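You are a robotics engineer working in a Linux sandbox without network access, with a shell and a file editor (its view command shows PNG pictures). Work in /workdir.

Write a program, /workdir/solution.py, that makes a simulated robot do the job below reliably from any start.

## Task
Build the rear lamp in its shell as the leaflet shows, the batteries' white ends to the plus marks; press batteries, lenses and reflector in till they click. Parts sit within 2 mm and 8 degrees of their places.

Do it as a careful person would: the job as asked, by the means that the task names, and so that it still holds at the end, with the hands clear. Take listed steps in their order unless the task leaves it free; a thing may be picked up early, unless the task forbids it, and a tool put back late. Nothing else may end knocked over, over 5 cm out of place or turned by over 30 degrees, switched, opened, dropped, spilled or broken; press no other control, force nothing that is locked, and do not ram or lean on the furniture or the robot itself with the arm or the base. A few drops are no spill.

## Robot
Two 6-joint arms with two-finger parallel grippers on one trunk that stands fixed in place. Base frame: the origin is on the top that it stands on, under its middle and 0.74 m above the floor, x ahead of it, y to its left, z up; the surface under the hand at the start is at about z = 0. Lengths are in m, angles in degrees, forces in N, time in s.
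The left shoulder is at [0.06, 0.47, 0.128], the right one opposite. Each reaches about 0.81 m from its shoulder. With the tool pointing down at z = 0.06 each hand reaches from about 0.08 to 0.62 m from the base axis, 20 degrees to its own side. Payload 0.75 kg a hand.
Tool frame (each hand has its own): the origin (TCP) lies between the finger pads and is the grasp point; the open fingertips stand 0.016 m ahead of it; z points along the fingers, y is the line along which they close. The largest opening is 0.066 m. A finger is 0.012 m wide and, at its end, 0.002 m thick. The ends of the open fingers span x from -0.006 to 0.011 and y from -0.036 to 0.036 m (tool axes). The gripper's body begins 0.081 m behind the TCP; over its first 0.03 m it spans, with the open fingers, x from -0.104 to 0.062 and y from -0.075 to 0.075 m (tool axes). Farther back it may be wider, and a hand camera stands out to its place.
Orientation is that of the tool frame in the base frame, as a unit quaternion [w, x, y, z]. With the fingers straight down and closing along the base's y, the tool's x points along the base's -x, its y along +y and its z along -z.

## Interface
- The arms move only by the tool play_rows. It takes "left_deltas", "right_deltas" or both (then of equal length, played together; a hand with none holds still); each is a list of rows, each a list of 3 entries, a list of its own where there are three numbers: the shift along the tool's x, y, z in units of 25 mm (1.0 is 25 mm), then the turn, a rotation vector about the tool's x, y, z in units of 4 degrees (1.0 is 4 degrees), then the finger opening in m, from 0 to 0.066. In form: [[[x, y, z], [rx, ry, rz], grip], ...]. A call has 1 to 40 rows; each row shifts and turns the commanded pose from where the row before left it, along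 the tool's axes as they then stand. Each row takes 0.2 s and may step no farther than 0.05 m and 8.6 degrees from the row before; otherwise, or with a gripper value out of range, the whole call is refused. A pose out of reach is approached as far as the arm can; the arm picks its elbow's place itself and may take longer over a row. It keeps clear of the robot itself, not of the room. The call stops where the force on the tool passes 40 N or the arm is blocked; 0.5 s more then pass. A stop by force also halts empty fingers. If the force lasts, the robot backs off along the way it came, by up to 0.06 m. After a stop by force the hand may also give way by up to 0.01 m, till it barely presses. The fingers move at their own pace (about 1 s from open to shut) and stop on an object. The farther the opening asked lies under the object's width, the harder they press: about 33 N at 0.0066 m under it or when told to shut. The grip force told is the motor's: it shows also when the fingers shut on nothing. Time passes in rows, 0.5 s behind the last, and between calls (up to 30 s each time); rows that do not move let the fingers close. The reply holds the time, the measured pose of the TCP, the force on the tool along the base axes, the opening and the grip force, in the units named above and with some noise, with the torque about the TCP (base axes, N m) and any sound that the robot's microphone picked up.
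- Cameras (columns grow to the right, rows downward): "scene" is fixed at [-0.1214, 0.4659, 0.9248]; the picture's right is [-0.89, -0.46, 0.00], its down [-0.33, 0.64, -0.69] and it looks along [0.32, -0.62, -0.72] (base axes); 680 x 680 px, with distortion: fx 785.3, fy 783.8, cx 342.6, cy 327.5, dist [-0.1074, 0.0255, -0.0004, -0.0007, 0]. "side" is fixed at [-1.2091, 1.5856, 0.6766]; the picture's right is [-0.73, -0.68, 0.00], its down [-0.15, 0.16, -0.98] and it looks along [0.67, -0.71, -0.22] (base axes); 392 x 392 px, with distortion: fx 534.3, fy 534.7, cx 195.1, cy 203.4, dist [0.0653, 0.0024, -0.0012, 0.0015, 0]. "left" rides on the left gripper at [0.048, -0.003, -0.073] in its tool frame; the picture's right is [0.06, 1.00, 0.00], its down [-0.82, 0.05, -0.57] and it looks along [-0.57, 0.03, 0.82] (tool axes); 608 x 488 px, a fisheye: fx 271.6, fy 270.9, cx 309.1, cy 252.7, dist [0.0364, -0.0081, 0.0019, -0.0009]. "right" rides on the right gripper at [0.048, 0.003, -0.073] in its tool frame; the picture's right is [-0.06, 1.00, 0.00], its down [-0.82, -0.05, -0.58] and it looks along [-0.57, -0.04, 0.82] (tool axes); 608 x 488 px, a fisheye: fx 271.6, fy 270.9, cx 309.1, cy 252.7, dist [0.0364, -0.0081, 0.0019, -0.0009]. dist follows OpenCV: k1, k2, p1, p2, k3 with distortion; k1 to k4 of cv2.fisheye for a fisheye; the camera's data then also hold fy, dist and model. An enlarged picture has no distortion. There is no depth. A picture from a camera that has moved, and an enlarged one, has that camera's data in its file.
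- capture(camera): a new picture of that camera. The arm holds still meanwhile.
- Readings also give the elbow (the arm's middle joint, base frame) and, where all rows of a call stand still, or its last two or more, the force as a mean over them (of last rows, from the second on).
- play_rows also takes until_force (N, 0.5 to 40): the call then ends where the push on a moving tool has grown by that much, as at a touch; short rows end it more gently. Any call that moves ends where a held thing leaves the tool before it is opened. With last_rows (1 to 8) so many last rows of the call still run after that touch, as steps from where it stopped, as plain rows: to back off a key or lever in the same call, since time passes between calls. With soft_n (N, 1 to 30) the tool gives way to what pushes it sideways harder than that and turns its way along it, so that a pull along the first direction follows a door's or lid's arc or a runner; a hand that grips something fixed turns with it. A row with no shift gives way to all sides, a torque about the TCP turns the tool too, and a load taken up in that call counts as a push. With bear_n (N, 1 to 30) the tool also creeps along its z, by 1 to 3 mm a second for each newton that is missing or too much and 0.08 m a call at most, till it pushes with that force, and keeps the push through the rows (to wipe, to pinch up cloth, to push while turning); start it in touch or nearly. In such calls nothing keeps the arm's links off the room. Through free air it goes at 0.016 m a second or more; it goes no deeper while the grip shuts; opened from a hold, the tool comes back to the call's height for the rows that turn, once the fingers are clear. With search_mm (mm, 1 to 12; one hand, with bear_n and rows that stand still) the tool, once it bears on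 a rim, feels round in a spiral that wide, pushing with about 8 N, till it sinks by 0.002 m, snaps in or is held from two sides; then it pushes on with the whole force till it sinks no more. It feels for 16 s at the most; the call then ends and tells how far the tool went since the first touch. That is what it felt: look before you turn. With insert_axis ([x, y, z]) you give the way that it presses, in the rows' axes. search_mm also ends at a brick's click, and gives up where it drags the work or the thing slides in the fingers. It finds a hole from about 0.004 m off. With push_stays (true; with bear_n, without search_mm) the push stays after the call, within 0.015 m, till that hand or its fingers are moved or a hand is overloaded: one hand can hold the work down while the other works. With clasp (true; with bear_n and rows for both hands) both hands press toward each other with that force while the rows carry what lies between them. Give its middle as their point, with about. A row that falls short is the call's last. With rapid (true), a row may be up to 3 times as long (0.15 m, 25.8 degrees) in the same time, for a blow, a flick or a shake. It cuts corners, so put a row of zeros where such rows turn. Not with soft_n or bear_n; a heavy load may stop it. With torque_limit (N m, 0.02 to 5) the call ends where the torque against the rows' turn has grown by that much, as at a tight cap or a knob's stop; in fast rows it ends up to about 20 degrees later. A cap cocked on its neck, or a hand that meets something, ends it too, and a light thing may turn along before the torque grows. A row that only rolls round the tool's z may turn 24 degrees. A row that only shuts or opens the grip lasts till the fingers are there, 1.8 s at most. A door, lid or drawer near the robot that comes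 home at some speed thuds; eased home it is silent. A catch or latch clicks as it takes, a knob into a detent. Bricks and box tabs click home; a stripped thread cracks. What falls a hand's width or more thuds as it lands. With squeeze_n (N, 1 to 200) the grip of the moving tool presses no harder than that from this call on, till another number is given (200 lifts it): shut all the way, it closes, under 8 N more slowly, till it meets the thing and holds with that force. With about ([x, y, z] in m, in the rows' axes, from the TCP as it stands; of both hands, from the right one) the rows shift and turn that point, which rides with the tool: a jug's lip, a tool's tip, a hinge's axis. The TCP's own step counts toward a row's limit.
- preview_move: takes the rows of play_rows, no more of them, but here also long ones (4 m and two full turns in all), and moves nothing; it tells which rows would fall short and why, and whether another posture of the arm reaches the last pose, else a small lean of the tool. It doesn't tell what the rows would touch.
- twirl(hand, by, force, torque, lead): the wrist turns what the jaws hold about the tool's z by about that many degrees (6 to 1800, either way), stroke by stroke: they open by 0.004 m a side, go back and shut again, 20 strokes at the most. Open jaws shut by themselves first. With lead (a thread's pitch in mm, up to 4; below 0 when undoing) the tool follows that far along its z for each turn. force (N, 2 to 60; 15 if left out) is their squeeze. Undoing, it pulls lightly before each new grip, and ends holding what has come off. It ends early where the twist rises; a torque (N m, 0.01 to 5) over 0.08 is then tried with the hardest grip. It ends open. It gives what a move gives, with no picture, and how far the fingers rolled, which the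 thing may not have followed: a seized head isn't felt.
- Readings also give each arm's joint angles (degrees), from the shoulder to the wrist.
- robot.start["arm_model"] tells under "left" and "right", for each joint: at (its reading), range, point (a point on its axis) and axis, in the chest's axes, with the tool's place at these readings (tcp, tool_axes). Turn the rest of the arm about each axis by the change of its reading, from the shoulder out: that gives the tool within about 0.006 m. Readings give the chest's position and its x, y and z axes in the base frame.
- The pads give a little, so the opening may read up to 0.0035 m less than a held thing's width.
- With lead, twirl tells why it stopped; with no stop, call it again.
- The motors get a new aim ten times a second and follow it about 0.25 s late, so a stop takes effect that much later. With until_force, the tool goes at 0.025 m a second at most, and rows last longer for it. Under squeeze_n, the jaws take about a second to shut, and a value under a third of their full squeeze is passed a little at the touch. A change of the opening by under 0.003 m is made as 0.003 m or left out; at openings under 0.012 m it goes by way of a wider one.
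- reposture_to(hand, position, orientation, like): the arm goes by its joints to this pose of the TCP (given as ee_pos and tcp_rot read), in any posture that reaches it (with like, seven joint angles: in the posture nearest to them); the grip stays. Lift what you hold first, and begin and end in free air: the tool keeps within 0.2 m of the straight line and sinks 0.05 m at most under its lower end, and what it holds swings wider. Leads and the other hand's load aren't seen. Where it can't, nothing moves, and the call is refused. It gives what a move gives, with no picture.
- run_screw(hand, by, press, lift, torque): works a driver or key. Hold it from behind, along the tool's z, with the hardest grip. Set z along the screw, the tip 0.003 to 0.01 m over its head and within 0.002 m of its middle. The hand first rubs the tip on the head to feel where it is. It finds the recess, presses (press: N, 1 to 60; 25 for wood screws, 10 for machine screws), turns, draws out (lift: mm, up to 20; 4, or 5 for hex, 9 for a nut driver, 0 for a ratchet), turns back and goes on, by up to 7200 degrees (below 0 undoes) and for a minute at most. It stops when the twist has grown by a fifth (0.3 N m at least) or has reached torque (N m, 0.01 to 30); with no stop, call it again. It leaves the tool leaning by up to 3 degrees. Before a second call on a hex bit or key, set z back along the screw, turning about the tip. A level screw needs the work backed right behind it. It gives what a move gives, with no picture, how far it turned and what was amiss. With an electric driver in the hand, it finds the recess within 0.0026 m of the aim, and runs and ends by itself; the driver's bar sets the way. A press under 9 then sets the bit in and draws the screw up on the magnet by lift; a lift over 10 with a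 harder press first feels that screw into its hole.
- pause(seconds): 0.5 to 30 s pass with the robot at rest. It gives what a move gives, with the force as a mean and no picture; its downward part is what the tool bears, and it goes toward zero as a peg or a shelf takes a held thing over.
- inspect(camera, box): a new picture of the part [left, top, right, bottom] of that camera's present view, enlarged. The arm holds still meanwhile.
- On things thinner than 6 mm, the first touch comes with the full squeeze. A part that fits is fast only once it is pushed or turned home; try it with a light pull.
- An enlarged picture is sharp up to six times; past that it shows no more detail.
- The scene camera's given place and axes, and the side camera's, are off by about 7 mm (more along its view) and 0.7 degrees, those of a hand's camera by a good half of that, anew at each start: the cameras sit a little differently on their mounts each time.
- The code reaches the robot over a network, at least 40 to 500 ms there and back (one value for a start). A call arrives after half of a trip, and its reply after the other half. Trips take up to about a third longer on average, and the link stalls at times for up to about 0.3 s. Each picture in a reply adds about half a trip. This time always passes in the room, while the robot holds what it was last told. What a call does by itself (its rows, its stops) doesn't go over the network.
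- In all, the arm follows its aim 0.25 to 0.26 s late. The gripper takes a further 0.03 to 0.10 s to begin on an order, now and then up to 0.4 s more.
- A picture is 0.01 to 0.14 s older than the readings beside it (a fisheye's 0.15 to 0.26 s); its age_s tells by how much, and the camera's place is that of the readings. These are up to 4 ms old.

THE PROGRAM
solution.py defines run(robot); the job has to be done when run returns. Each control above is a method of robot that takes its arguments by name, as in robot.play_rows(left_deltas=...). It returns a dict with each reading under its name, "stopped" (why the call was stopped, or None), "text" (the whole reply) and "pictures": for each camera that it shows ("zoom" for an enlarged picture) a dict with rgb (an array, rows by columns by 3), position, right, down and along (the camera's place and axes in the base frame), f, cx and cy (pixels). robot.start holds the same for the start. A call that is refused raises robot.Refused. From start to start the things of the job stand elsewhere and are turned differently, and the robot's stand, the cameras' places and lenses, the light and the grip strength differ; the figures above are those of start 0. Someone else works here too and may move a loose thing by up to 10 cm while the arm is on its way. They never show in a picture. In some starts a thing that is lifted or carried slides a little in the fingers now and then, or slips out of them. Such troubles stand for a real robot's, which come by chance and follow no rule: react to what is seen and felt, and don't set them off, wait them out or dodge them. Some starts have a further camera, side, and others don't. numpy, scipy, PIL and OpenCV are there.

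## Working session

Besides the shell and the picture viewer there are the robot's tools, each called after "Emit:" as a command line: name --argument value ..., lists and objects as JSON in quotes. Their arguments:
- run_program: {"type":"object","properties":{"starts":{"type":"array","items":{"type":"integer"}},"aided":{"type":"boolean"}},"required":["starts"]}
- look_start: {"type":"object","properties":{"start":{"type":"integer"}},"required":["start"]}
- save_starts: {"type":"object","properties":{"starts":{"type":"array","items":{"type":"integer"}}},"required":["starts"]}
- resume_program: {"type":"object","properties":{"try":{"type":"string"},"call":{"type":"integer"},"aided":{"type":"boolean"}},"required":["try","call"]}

Start 0 reads:
time_s: 0.0
left_ee_pos: [0.396, 0.4695, 0.236]
left_tcp_rot: [-0.006, -0.001, 1.0, 0.002]
left_wrist_force: [0.7, 0.4, -0.2]
left_ft_torque: [-0.03, 0.0, 0.0]
left_width: 0.0661
left_finger_force: 0.0
left_joint angles: [0.2, -4.0, 0.0, 93.2, -0.2, 91.6, 0.2]
left_elbow: [0.0991, 0.47, 0.4312]
right_ee_pos: [0.2993, -0.4446, 0.2408]
right_tcp_rot: [-0.005, -0.001, 1.0, 0.0]
right_wrist_force: [-1.4, 0.3, 0.5]
right_ft_torque: [0.01, 0.0, -0.03]
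right_width: 0.0661
right_finger_force: 0.0
right_joint angles: [6.1, -22.0, 0.0, 109.7, 0.0, 92.9, 6.0]
right_elbow: [0.0031, -0.476, 0.4289]
chest position: [0.0001, -0.0001, 0.1281]
chest axes: [[1.0, 0.0, 0.0], [0.0, 1.0, 0.0], [0.0, 0.0, 1.0]]
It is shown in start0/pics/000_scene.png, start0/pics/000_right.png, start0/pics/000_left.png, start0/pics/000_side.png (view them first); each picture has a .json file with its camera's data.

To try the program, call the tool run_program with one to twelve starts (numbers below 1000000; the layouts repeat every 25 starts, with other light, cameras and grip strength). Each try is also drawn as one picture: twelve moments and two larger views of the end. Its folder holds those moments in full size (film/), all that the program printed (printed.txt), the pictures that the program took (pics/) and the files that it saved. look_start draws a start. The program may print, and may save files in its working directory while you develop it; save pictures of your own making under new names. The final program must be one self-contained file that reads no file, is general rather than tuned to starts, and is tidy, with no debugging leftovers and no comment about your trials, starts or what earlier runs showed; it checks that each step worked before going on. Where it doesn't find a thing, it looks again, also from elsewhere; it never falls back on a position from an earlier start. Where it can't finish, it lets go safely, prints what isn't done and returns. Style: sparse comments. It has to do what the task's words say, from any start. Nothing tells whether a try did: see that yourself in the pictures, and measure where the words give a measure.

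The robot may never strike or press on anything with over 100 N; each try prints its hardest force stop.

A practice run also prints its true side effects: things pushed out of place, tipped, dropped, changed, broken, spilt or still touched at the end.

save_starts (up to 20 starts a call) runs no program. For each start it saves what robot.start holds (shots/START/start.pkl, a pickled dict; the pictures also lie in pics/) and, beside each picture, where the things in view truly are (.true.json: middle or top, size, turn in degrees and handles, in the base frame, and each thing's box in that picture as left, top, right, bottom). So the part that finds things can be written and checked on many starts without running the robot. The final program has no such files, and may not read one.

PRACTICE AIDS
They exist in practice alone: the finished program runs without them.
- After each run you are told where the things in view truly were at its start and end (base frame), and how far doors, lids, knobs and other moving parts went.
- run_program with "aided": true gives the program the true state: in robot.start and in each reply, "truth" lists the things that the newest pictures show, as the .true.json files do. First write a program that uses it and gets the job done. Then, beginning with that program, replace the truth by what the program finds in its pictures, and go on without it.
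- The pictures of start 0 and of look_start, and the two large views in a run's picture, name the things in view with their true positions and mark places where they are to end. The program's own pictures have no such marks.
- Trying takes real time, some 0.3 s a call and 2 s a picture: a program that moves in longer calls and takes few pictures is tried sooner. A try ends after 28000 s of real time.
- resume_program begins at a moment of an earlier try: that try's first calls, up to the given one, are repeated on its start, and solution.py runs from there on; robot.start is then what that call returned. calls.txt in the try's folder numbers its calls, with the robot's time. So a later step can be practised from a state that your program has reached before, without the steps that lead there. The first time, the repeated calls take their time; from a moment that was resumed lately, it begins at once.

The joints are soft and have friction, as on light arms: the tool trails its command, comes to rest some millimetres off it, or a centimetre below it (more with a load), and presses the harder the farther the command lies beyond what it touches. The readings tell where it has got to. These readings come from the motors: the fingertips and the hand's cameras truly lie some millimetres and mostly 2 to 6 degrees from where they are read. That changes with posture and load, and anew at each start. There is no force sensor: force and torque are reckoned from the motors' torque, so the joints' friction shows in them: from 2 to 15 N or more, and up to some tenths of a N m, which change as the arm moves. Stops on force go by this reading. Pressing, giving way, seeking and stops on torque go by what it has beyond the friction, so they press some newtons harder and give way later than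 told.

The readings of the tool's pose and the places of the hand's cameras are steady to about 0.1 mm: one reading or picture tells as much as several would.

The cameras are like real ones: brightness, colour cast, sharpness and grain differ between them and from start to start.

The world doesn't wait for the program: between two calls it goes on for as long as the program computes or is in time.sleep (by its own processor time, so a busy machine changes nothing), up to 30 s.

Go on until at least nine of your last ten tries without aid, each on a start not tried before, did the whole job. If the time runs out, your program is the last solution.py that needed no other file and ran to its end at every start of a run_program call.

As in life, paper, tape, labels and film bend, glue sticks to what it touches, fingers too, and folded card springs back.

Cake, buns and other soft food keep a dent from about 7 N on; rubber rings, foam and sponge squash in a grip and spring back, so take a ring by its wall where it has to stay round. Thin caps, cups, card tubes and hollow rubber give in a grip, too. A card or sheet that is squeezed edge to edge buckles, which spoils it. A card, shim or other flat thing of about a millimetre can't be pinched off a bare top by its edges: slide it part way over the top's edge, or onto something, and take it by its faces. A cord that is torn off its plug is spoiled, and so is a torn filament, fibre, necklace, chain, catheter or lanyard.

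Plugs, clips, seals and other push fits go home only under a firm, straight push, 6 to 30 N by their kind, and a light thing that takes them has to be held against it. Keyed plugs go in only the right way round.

```bash
cd /workdir; ls -laR . | head -60; cat start0/pics/*.json; nproc; free -g; python3 -V
```

```text
.:
total 16
drwxr-xr-x  4 agent agent 4096 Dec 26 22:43 .
drwxr-xr-x 22 root  root  4096 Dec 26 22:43 ..
drwxr-xr-x  2 agent agent 4096 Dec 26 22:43 pics
drwxr-xr-x  3 agent agent 4096 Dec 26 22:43 start0

./pics:
total 8
drwxr-xr-x 2 agent agent 4096 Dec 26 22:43 .
drwxr-xr-x 4 agent agent 4096 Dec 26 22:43 ..

./start0:
total 12
drwxr-xr-x 3 agent agent 4096 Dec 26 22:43 .
drwxr-xr-x 4 agent agent 4096 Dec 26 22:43 ..
drwxr-xr-x 2 agent agent 4096 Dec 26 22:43 pics

./start0/pics:
total 1676
drwxr-xr-x 2 agent agent   4096 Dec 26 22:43 .
drwxr-xr-x 3 agent agent   4096 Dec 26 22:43 ..
-rw-r--r-- 1 agent agent    274 Jan  1  1970 000_left.json
-rw-r--r-- 1 agent agent 395470 Jan  1  1970 000_left.png
-rw-r--r-- 1 agent agent    278 Jan  1  1970 000_right.json
-rw-r--r-- 1 agent agent 429425 Jan  1  1970 000_right.png
-rw-r--r-- 1 agent agent    277 Jan  1  1970 000_scene.json
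-rw-r--r-- 1 agent agent 643849 Jan  1  1970 000_scene.png
-rw-r--r-- 1 agent agent    276 Jan  1  1970 000_side.json
-rw-r--r-- 1 agent agent 213457 Jan  1  1970 000_side.png
{"position": [0.3493, 0.4667, 0.3099], "right": [-0.0608, 0.9981, 0.0028], "down": [0.8229, 0.0485, 0.5662], "along": [0.565, 0.0367, -0.8243], "f": 271.6, "cx": 309.1, "cy": 252.7, "fy": 270.9, "dist": [0.0364, -0.0081, 0.0019, -0.0009], "model": "fisheye", "age_s": 0.243}{"position": [0.2526, -0.4411, 0.3137], "right": [0.0574, 0.9983, -0.0027], "down": [0.8216, -0.0457, 0.5683], "along": [0.5672, -0.0348, -0.8228], "f": 271.6, "cx": 309.1, "cy": 252.7, "fy": 270.9, "dist": [0.0364, -0.0081, 0.0019, -0.0009], "model": "fisheye", "age_s": 0.222}{"position": [-0.1214, 0.4659, 0.9248], "right": [-0.8903, -0.4553, 0.0], "down": [-0.3278, 0.641, -0.6941], "along": [0.316, -0.618, -0.7199], "f": 785.3, "cx": 342.6, "cy": 327.5, "fy": 783.8, "dist": [-0.1074, 0.0255, -0.0004, -0.0007, 0], "model": "radial", "age_s": 0.096}{"position": [-1.2091, 1.5856, 0.6766], "right": [-0.7304, -0.6831, 0.0], "down": [-0.148, 0.1583, -0.9762], "along": [0.6668, -0.713, -0.2167], "f": 534.3, "cx": 195.1, "cy": 203.4, "fy": 534.7, "dist": [0.0653, 0.0024, -0.0012, 0.0015, 0], "model": "radial", "age_s": 0.088}2
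               total        used        free      shared  buff/cache   available
Mem:               3           0           3           0           0           3
Swap:              0           0           0
Python 3.13.15
```

View /workdir/start0/pics/000_scene.png

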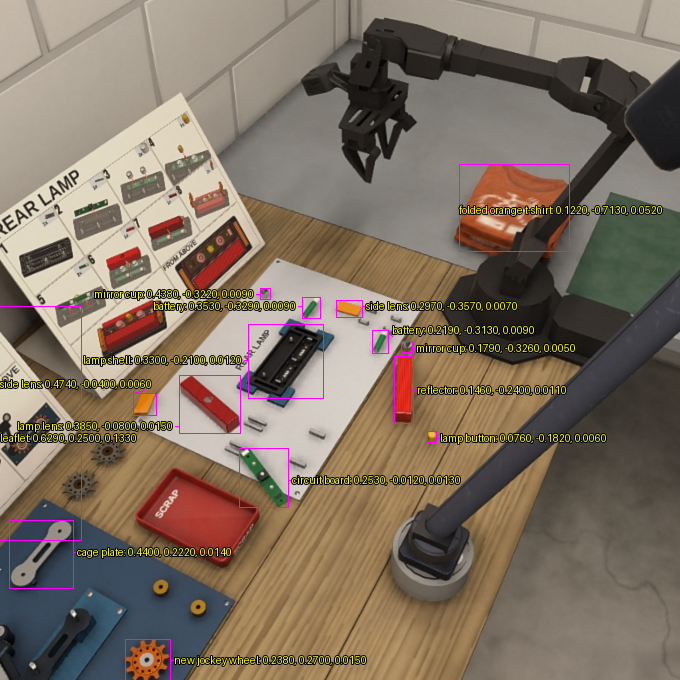

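View /workdir/start0/pics/000_right.png

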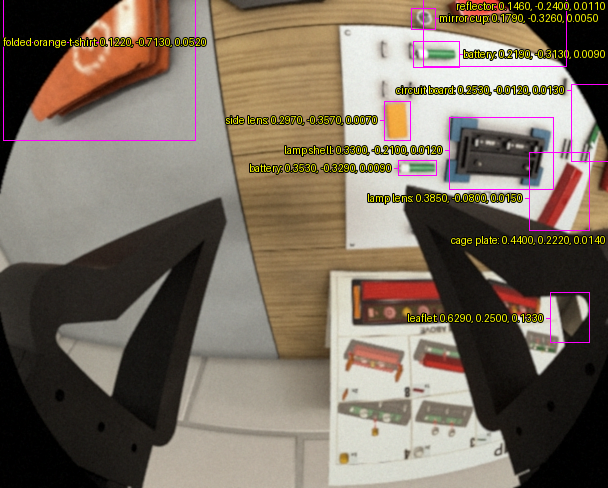

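View /workdir/start0/pics/000_left.png

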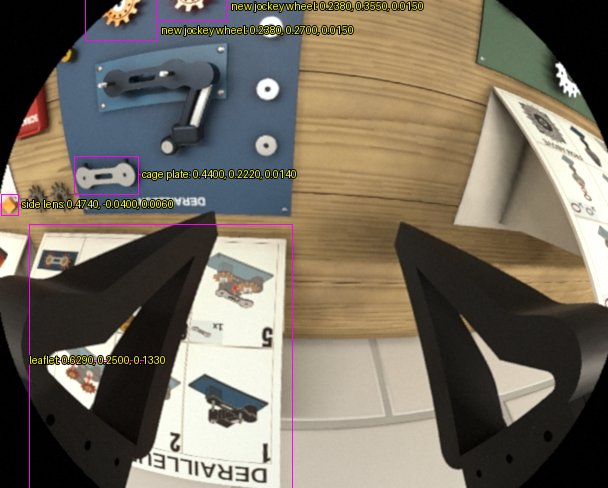

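View /workdir/start0/pics/000_side.png

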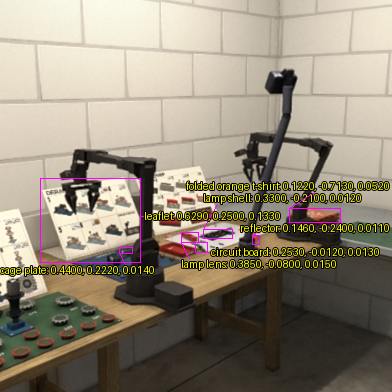

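Emit:
save_starts --starts '[0,1,2,3,4,5,6,7,8,9,10,11,12,13,14]'

```text
shots/0: start.pkl, pics/000_scene.true.json, pics/000_right.true.json, pics/000_left.true.json, pics/000_side.true.json
shots/1: start.pkl, pics/000_scene.true.json, pics/000_right.true.json, pics/000_left.true.json, pics/000_side.true.json
shots/2: start.pkl, pics/000_scene.true.json, pics/000_right.true.json, pics/000_left.true.json, pics/000_side.true.json
shots/3: start.pkl, pics/000_scene.true.json, pics/000_right.true.json, pics/000_left.true.json, pics/000_side.true.json
shots/4: start.pkl, pics/000_scene.true.json, pics/000_right.true.json, pics/000_left.true.json, pics/000_side.true.json
shots/5: start.pkl, pics/000_scene.true.json, pics/000_right.true.json, pics/000_left.true.json, pics/000_side.true.json
shots/6: start.pkl, pics/000_scene.true.json, pics/000_right.true.json, pics/000_left.true.json, pics/000_side.true.json
shots/7: start.pkl, pics/000_scene.true.json, pics/000_right.true.json, pics/000_left.true.json, pics/000_side.true.json
shots/8: start.pkl, pics/000_scene.true.json, pics/000_right.true.json, pics/000_left.true.json, pics/000_side.true.json
shots/9: start.pkl, pics/000_scene.true.json, pics/000_right.true.json, pics/000_left.true.json, pics/000_side.true.json
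shots/10: start.pkl, pics/000_scene.true.json, pics/000_right.true.json, pics/000_left.true.json, pics/000_side.true.json
shots/11: start.pkl, pics/000_scene.true.json, pics/000_right.true.json, pics/000_left.true.json, pics/000_side.true.json
shots/12: start.pkl, pics/000_scene.true.json, pics/000_right.true.json, pics/000_left.true.json, pics/000_side.true.json
shots/13: start.pkl, pics/000_scene.true.json, pics/000_right.true.json, pics/000_left.true.json, pics/000_side.true.json
shots/14: start.pkl, pics/000_scene.true.json, pics/000_right.true.json, pics/000_left.true.json, pics/000_side.true.json
```

```bash
cd /workdir; python3 -c "
import numpy, scipy, PIL, cv2; print(numpy.__version__, scipy.__version__, PIL.__version__, cv2.__version__)"; pip list 2>/dev/null; which gcc g++ cc
```

```text
2.3.5 1.16.1 12.3.0 4.12.0which: no gcc in (/usr/local/sbin:/usr/local/bin:/usr/sbin:/usr/bin:/sbin:/bin)
which: no g++ in (/usr/local/sbin:/usr/local/bin:/usr/sbin:/usr/bin:/sbin:/bin)
which: no cc in (/usr/local/sbin:/usr/local/bin:/usr/sbin:/usr/bin:/sbin:/bin)
```

```bash
cd /workdir; ls -R shots/0; cat shots/0/pics/000_scene.true.json; echo; python3 -c "
import pickle
d=pickle.load(open('shots/0/start.pkl','rb'))
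for k,v in d.items():
    if k=='pictures':
        for c,p in v.items(): print(c,{a:(b.shape if hasattr(b,'shape') and b.ndim>1 else b) for a,b in p.items()})
    else: print(k,':',v)
"
```

```text
shots/0:
pics
start.pkl

shots/0/pics:
000_left.json
000_left.png
000_left.true.json
000_right.json
000_right.png
000_right.true.json
000_scene.json
000_scene.png
000_scene.true.json
000_side.json
000_side.png
000_side.true.json
{"time_s": 0.0, "things": [{"name": "circuit board", "centre": [0.253, -0.012, 0.013], "size": [0.098, 0.017, 0.013], "yaw": -26.0, "tilt": 11, "foot_top_z": [0.0, 0.025], "box": [239, 448, 288, 507]}, {"name": "mirror cup", "centre": [0.438, -0.322, 0.009], "size": [0.014, 0.014, 0.01], "yaw": 26.0, "tilt": 0, "foot_top_z": [0.004, 0.014], "box": [260, 288, 270, 299]}, {"name": "mirror cup", "centre": [0.179, -0.326, 0.005], "size": [0.014, 0.014, 0.01], "yaw": 88.0, "tilt": 0, "foot_top_z": [0.0, 0.01], "box": [401, 341, 412, 352]}, {"name": "lamp button", "centre": [0.076, -0.182, 0.006], "size": [0.012, 0.012, 0.012], "yaw": -29.0, "tilt": 0, "foot_top_z": [0.0, 0.012], "box": [427, 431, 436, 442]}, {"name": "battery", "centre": [0.219, -0.313, 0.009], "size": [0.044, 0.01, 0.01], "yaw": -84.0, "tilt": 0, "foot_top_z": [0.004, 0.014], "box": [372, 330, 388, 353]}, {"name": "side lens", "centre": [0.474, -0.04, 0.006], "size": [0.006, 0.039, 0.022], "yaw": 0.0, "tilt": 79, "foot_top_z": [0.0, 0.013], "box": [133, 393, 156, 415]}, {"name": "battery", "centre": [0.353, -0.329, 0.009], "size": [0.044, 0.01, 0.01], "yaw": -89.0, "tilt": 0, "foot_top_z": [0.004, 0.014], "box": [302, 297, 320, 318]}, {"name": "side lens", "centre": [0.297, -0.357, 0.007], "size": [0.006, 0.039, 0.022], "yaw": -84.0, "tilt": 90, "foot_top_z": [0.004, 0.01], "box": [336,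 300, 362, 317]}, {"name": "lamp lens", "centre": [0.385, -0.08, 0.015], "size": [0.109, 0.024, 0.022], "yaw": -17.0, "tilt": 0, "foot_top_z": [0.004, 0.026], "box": [179, 375, 240, 433]}, {"name": "reflector", "centre": [0.146, -0.24, 0.011], "size": [0.109, 0.024, 0.022], "yaw": -67.0, "tilt": 0, "foot_top_z": [0.0, 0.022], "box": [394, 356, 413, 423]}, {"name": "new jockey wheel", "centre": [0.238, 0.355, 0.015], "size": [0.048, 0.049, 0.006], "yaw": -90.0, "tilt": 0, "foot_top_z": [0.012, 0.018]}, {"name": "lamp shell", "centre": [0.33, -0.21, 0.012], "size": [0.136, 0.058, 0.015], "yaw": -90.0, "tilt": 0, "foot_top_z": [0.004, 0.019], "box": [248, 324, 323, 398]}, {"name": "cage plate", "centre": [0.44, 0.222, 0.014], "size": [0.1, 0.03, 0.003], "yaw": -90.0, "tilt": 0, "foot_top_z": [0.012, 0.015], "box": [9, 520, 73, 588]}, {"name": "new jockey wheel", "centre": [0.238, 0.27, 0.015], "size": [0.048, 0.049, 0.006], "yaw": -90.0, "tilt": 0, "foot_top_z": [0.012, 0.018], "box": [125, 639, 170, 683]}, {"name": "leaflet", "centre": [0.629, 0.25, 0.133], "size": [0.42, 0.193, 0.265], "yaw": -90.0, "tilt": 0, "foot_top_z": [0.0, 0.265], "box": [-22, 306, 81, 540]}, {"name": "folded orange t-shirt", "centre": [0.122, -0.713, 0.052], "size": [0.189, 0.229, 0.021], "yaw": -180.0, "tilt": 0, "foot_top_z": [0.039, 0.064], "box": [459, 164, 569, 251]}]}
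stopped : None
text : time_s: 0.0
left_ee_pos: [0.396, 0.4695, 0.236]
left_tcp_rot: [-0.006, -0.001, 1.0, 0.002]
left_wrist_force: [0.7, 0.4, -0.2]
left_ft_torque: [-0.03, 0.0, 0.0]
left_width: 0.0661
left_finger_force: 0.0
left_joint angles: [0.2, -4.0, 0.0, 93.2, -0.2, 91.6, 0.2]
left_elbow: [0.0991, 0.47, 0.4312]
right_ee_pos: [0.2993, -0.4446, 0.2408]
right_tcp_rot: [-0.005, -0.001, 1.0, 0.0]
right_wrist_force: [-1.4, 0.3, 0.5]
right_ft_torque: [0.01, 0.0, -0.03]
right_width: 0.0661
right_finger_force: 0.0
right_joint angles: [6.1, -22.0, 0.0, 109.7, 0.0, 92.9, 6.0]
right_elbow: [0.0031, -0.476, 0.4289]
chest position: [0.0001, -0.0001, 0.1281]
chest axes: [[1.0, 0.0, 0.0], [0.0, 1.0, 0.0], [0.0, 0.0, 1.0]]
time_s : 0.0
left_ee_pos : [0.396, 0.4695, 0.236]
left_tcp_rot : [-0.006, -0.001, 1.0, 0.002]
left_wrist_force : [0.7, 0.4, -0.2]
left_ft_torque : [-0.03, 0.0, 0.0]
left_width : 0.0661
left_finger_force : 0.0
left_joint angles : [0.2, -4.0, 0.0, 93.2, -0.2, 91.6, 0.2]
left_elbow : [0.0991, 0.47, 0.4312]
right_ee_pos : [0.2993, -0.4446, 0.2408]
right_tcp_rot : [-0.005, -0.001, 1.0, 0.0]
right_wrist_force : [-1.4, 0.3, 0.5]
right_ft_torque : [0.01, 0.0, -0.03]
right_width : 0.0661
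right_finger_force : 0.0
right_joint angles : [6.1, -22.0, 0.0, 109.7, 0.0, 92.9, 6.0]
right_elbow : [0.0031, -0.476, 0.4289]
chest position : [0.0001, -0.0001, 0.1281]
chest axes : [[1.0, 0.0, 0.0], [0.0, 1.0, 0.0], [0.0, 0.0, 1.0]]
scene {'position': array([-0.1214,  0.4659,  0.9248]), 'right': array([-0.8903, -0.4553,  0.    ]), 'down': array([-0.3278,  0.641 , -0.6941]), 'along': array([ 0.316 , -0.618 , -0.7199]), 'f': 785.3, 'cx': 342.6, 'cy': 327.5, 'fy': 783.8, 'dist': array([-0.1074,  0.0255, -0.0004, -0.0007,  0.    ]), 'model': 'radial', 'age_s': 0.096, 'rgb': (680, 680, 3)}
right {'position': array([ 0.2526, -0.4411,  0.3137]), 'right': array([ 0.0574,  0.9983, -0.0027]), 'down': array([ 0.8216, -0.0457,  0.5683]), 'along': array([ 0.5672, -0.0348, -0.8228]), 'f': 271.6, 'cx': 309.1, 'cy': 252.7, 'fy': 270.9, 'dist': array([ 0.0364, -0.0081,  0.0019, -0.0009]), 'model': 'fisheye', 'age_s': 0.222, 'rgb': (488, 608, 3)}
left {'position': array([0.3493, 0.4667, 0.3099]), 'right': array([-0.0608,  0.9981,  0.0028]), 'down': array([0.8229, 0.0485, 0.5662]), 'along': array([ 0.565 ,  0.0367, -0.8243]), 'f': 271.6, 'cx': 309.1, 'cy': 252.7, 'fy': 270.9, 'dist': array([ 0.0364, -0.0081,  0.0019, -0.0009]), 'model': 'fisheye', 'age_s': 0.243, 'rgb': (488, 608, 3)}
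side {'position': array([-1.2091,  1.5856,  0.6766]), 'right': array([-0.7304, -0.6831,  0.    ]), 'down': array([-0.148 ,  0.1583, -0.9762]), 'along': array([ 0.6668, -0.713 , -0.2167]), 'f': 534.3, 'cx': 195.1, 'cy': 203.4, 'fy': 534.7, 'dist': array([ 0.0653,  0.0024, -0.0012,  0.0015,  0.    ]), 'model': 'radial', 'age_s': 0.088, 'rgb': (392, 392, 3)}
arm_model : {'left': {'at': [0.19, -3.99, 0.0, 93.19, -0.19, 91.58, 0.19], 'range': [[-175.0, 175.0], [-104.0, 70.0], [0.0, 0.0], [2.0, 178.0], [-175.0, 175.0], [-105.0, 126.0], [-175.0, 175.0]], 'point': [[0.06, 0.47, -0.048], [0.06, 0.47, 0.0], [0.06, 0.47, 0.0], [0.0985, 0.4699, 0.3035], [0.2985, 0.4692, 0.3063], [0.3985, 0.4689, 0.3077], [0.3971, 0.4693, 0.2029]], 'axis': [[0.0, 0.0, -1.0], [0.0032, 1.0, 0.0], [0.0, 0.0, 0.0], [0.0032, 1.0, 0.0], [-0.9999, 0.0032, -0.0141], [0.0032, 1.0, 0.0033], [0.0135, -0.0034, 0.9999]], 'slides': [False, False, False, False, False, False, False], 'tcp': [0.3959, 0.4696, 0.108], 'tool_axes': [[-0.9999, -0.001, 0.0127], [-0.0009, 1.0, 0.0034], [-0.0127, 0.0034, -0.9999]]}, 'right': {'at': [6.09, -21.97, 0.0, 109.71, 0.02, 92.9, 5.95], 'range': [[-175.0, 175.0], [-104.0, 70.0], [0.0, 0.0], [2.0, 178.0], [-175.0, 175.0], [-105.0, 126.0], [-175.0, 175.0]], 'point': [[0.06, -0.47, -0.048], [0.06, -0.47, 0.0], [0.06, -0.47, 0.0], [0.0033, -0.476, 0.3005], [0.202, -0.4549, 0.3084], [0.3014, -0.4443, 0.3124], [0.3002, -0.4443, 0.2077]], 'axis': [[0.0, 0.0, 1.0], [-0.106, 0.9944, 0.0], [0.0, 0.0, 0.0], [-0.106, 0.9944, 0.0], [0.9936, 0.106, 0.0396], [-0.1061, 0.9944, 0.0003], [-0.011, -0.0009, -0.9999]], 'slides': [False, False, False, False, False, False, False], 'tcp': [0.2993, -0.4444, 0.1127], 'tool_axes': [[-0.9999, -0.0016, 0.0102], [-0.0016, 1.0, -0.0009], [-0.0102, -0.0009, -0.9999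]]}}
```

```bash
cd /workdir; mkdir -p v; python3 -c "
import cv2,numpy as np
ims=[cv2.resize(cv2.imread(f'shots/{i}/pics/000_scene.png'),(640,640)) for i in range(12)]
cv2.imwrite('v/a.png',np.vstack([np.hstack(ims[0:3]),np.hstack(ims[3:6])]))
cv2.imwrite('v/b.png',np.vstack([np.hstack(ims[6:9]),np.hstack(ims[9:12])]))
for i in range(15): print(cv2.imread(f'shots/{i}/pics/000_scene.png').shape, open(f'shots/{i}/pics/000_scene.json').read())
"
```

```text
(680, 680, 3) {"position": [-0.1214, 0.4659, 0.9248], "right": [-0.8903, -0.4553, 0.0], "down": [-0.3278, 0.641, -0.6941], "along": [0.316, -0.618, -0.7199], "f": 785.3, "cx": 342.6, "cy": 327.5, "fy": 783.8, "dist": [-0.1074, 0.0255, -0.0004, -0.0007, 0], "model": "radial", "age_s": 0.096}
(680, 680, 3) {"position": [-0.2165, 0.6466, 0.7184], "right": [-0.739, -0.6737, 0.0], "down": [-0.3516, 0.3857, -0.853], "along": [0.5747, -0.6304, -0.5219], "f": 540.0, "cx": 342.6, "cy": 327.5, "fy": 539.0, "dist": [-0.1074, 0.0255, -0.0004, -0.0007, 0], "model": "radial", "age_s": 0.038}
(680, 680, 3) {"position": [-0.1622, 0.6632, 0.8505], "right": [-0.8478, -0.5304, 0.0], "down": [-0.3391, 0.5421, -0.7688], "along": [0.4077, -0.6518, -0.6395], "f": 534.3, "cx": 342.6, "cy": 327.5, "fy": 533.3, "dist": [-0.1074, 0.0255, -0.0004, -0.0007, 0], "model": "radial", "age_s": 0.082}
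(680, 680, 3) {"position": [-0.3136, 0.8192, 1.2322], "right": [-0.8941, -0.448, 0.0], "down": [-0.3073, 0.6133, -0.7277], "along": [0.326, -0.6506, -0.6859], "f": 837.3, "cx": 342.6, "cy": 327.5, "fy": 835.7, "dist": [-0.1074, 0.0255, -0.0004, -0.0007, 0], "model": "radial", "age_s": 0.11}
(680, 680, 3) {"position": [-0.2669, 0.4818, 0.9053], "right": [-0.8171, -0.5765, 0.0], "down": [-0.3873, 0.5489, -0.7408], "along": [0.427, -0.6053, -0.6718], "f": 837.3, "cx": 342.6, "cy": 327.5, "fy": 835.7, "dist": [-0.1074, 0.0255, -0.0004, -0.0007, 0], "model": "radial", "age_s": 0.079}
(680, 680, 3) {"position": [-0.5465, 0.8524, 0.8103], "right": [-0.6957, -0.7183, 0.0], "down": [-0.3218, 0.3117, -0.8941], "along": [0.6422, -0.622, -0.448], "f": 729.1, "cx": 342.6, "cy": 327.5, "fy": 727.7, "dist": [-0.1074, 0.0255, -0.0004, -0.0007, 0], "model": "radial", "age_s": 0.115}
(680, 680, 3) {"position": [-0.371, 0.6389, 0.7184], "right": [-0.8345, -0.551, 0.0], "down": [-0.2698, 0.4086, -0.8719], "along": [0.4804, -0.7276, -0.4897], "f": 837.3, "cx": 342.6, "cy": 327.5, "fy": 835.7, "dist": [-0.1074, 0.0255, -0.0004, -0.0007, 0], "model": "radial", "age_s": 0.032}
(680, 680, 3) {"position": [-0.0833, 0.1937, 0.7827], "right": [-0.8018, -0.5976, 0.0], "down": [-0.454, 0.6092, -0.6502], "along": [0.3885, -0.5213, -0.7598], "f": 615.3, "cx": 342.6, "cy": 327.5, "fy": 614.1, "dist": [-0.1074, 0.0255, -0.0004, -0.0007, 0], "model": "radial", "age_s": 0.021}
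(680, 680, 3) {"position": [-0.2893, 0.7447, 1.1925], "right": [-0.8045, -0.594, 0.0], "down": [-0.4255, 0.5762, -0.6978], "along": [0.4145, -0.5614, -0.7163], "f": 714.0, "cx": 342.6, "cy": 327.5, "fy": 712.7, "dist": [-0.1074, 0.0255, -0.0004, -0.0007, 0], "model": "radial", "age_s": 0.024}
(680, 680, 3) {"position": [-0.1819, 0.5136, 0.936], "right": [-0.853, -0.5218, 0.0], "down": [-0.3512, 0.5741, -0.7397], "along": [0.386, -0.631, -0.673], "f": 837.3, "cx": 342.6, "cy": 327.5, "fy": 835.7, "dist": [-0.1074, 0.0255, -0.0004, -0.0007, 0], "model": "radial", "age_s": 0.085}
(680, 680, 3) {"position": [-0.289, 0.8374, 1.1472], "right": [-0.8368, -0.5475, 0.0], "down": [-0.371, 0.5671, -0.7353], "along": [0.4026, -0.6153, -0.6777], "f": 762.0, "cx": 342.6, "cy": 327.5, "fy": 760.5, "dist": [-0.1074, 0.0255, -0.0004, -0.0007, 0], "model": "radial", "age_s": 0.116}
(680, 680, 3) {"position": [-0.3814, 0.9252, 0.9387], "right": [-0.8296, -0.5584, 0.0], "down": [-0.2973, 0.4417, -0.8465], "along": [0.4727, -0.7023, -0.5324], "f": 678.7, "cx": 342.6, "cy": 327.5, "fy": 677.4, "dist": [-0.1074, 0.0255, -0.0004, -0.0007, 0], "model": "radial", "age_s": 0.019}
(680, 680, 3) {"position": [-0.1227, 0.6872, 0.8426], "right": [-0.8542, -0.5199, 0.0], "down": [-0.324, 0.5323, -0.7821], "along": [0.4066, -0.6681, -0.6232], "f": 560.1, "cx": 342.6, "cy": 327.5, "fy": 559.0, "dist": [-0.1074, 0.0255, -0.0004, -0.0007, 0], "model": "radial", "age_s": 0.059}
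(680, 680, 3) {"position": [-0.1021, 0.1173, 0.8246], "right": [-0.6841, -0.7294, 0.0], "down": [-0.5799, 0.5439, -0.6065], "along": [0.4424, -0.4149, -0.7951], "f": 773.2, "cx": 342.6, "cy": 327.5, "fy": 771.7, "dist": [-0.1074, 0.0255, -0.0004, -0.0007, 0], "model": "radial", "age_s": 0.118}
(680, 680, 3) {"position": [-0.2241, 0.515, 1.0659], "right": [-0.8657, -0.5005, 0.0], "down": [-0.361, 0.6244, -0.6927], "along": [0.3467, -0.5997, -0.7212], "f": 837.3, "cx": 342.6, "cy": 327.5, "fy": 835.7, "dist": [-0.1074, 0.0255, -0.0004, -0.0007, 0], "model": "radial", "age_s": 0.045}
```

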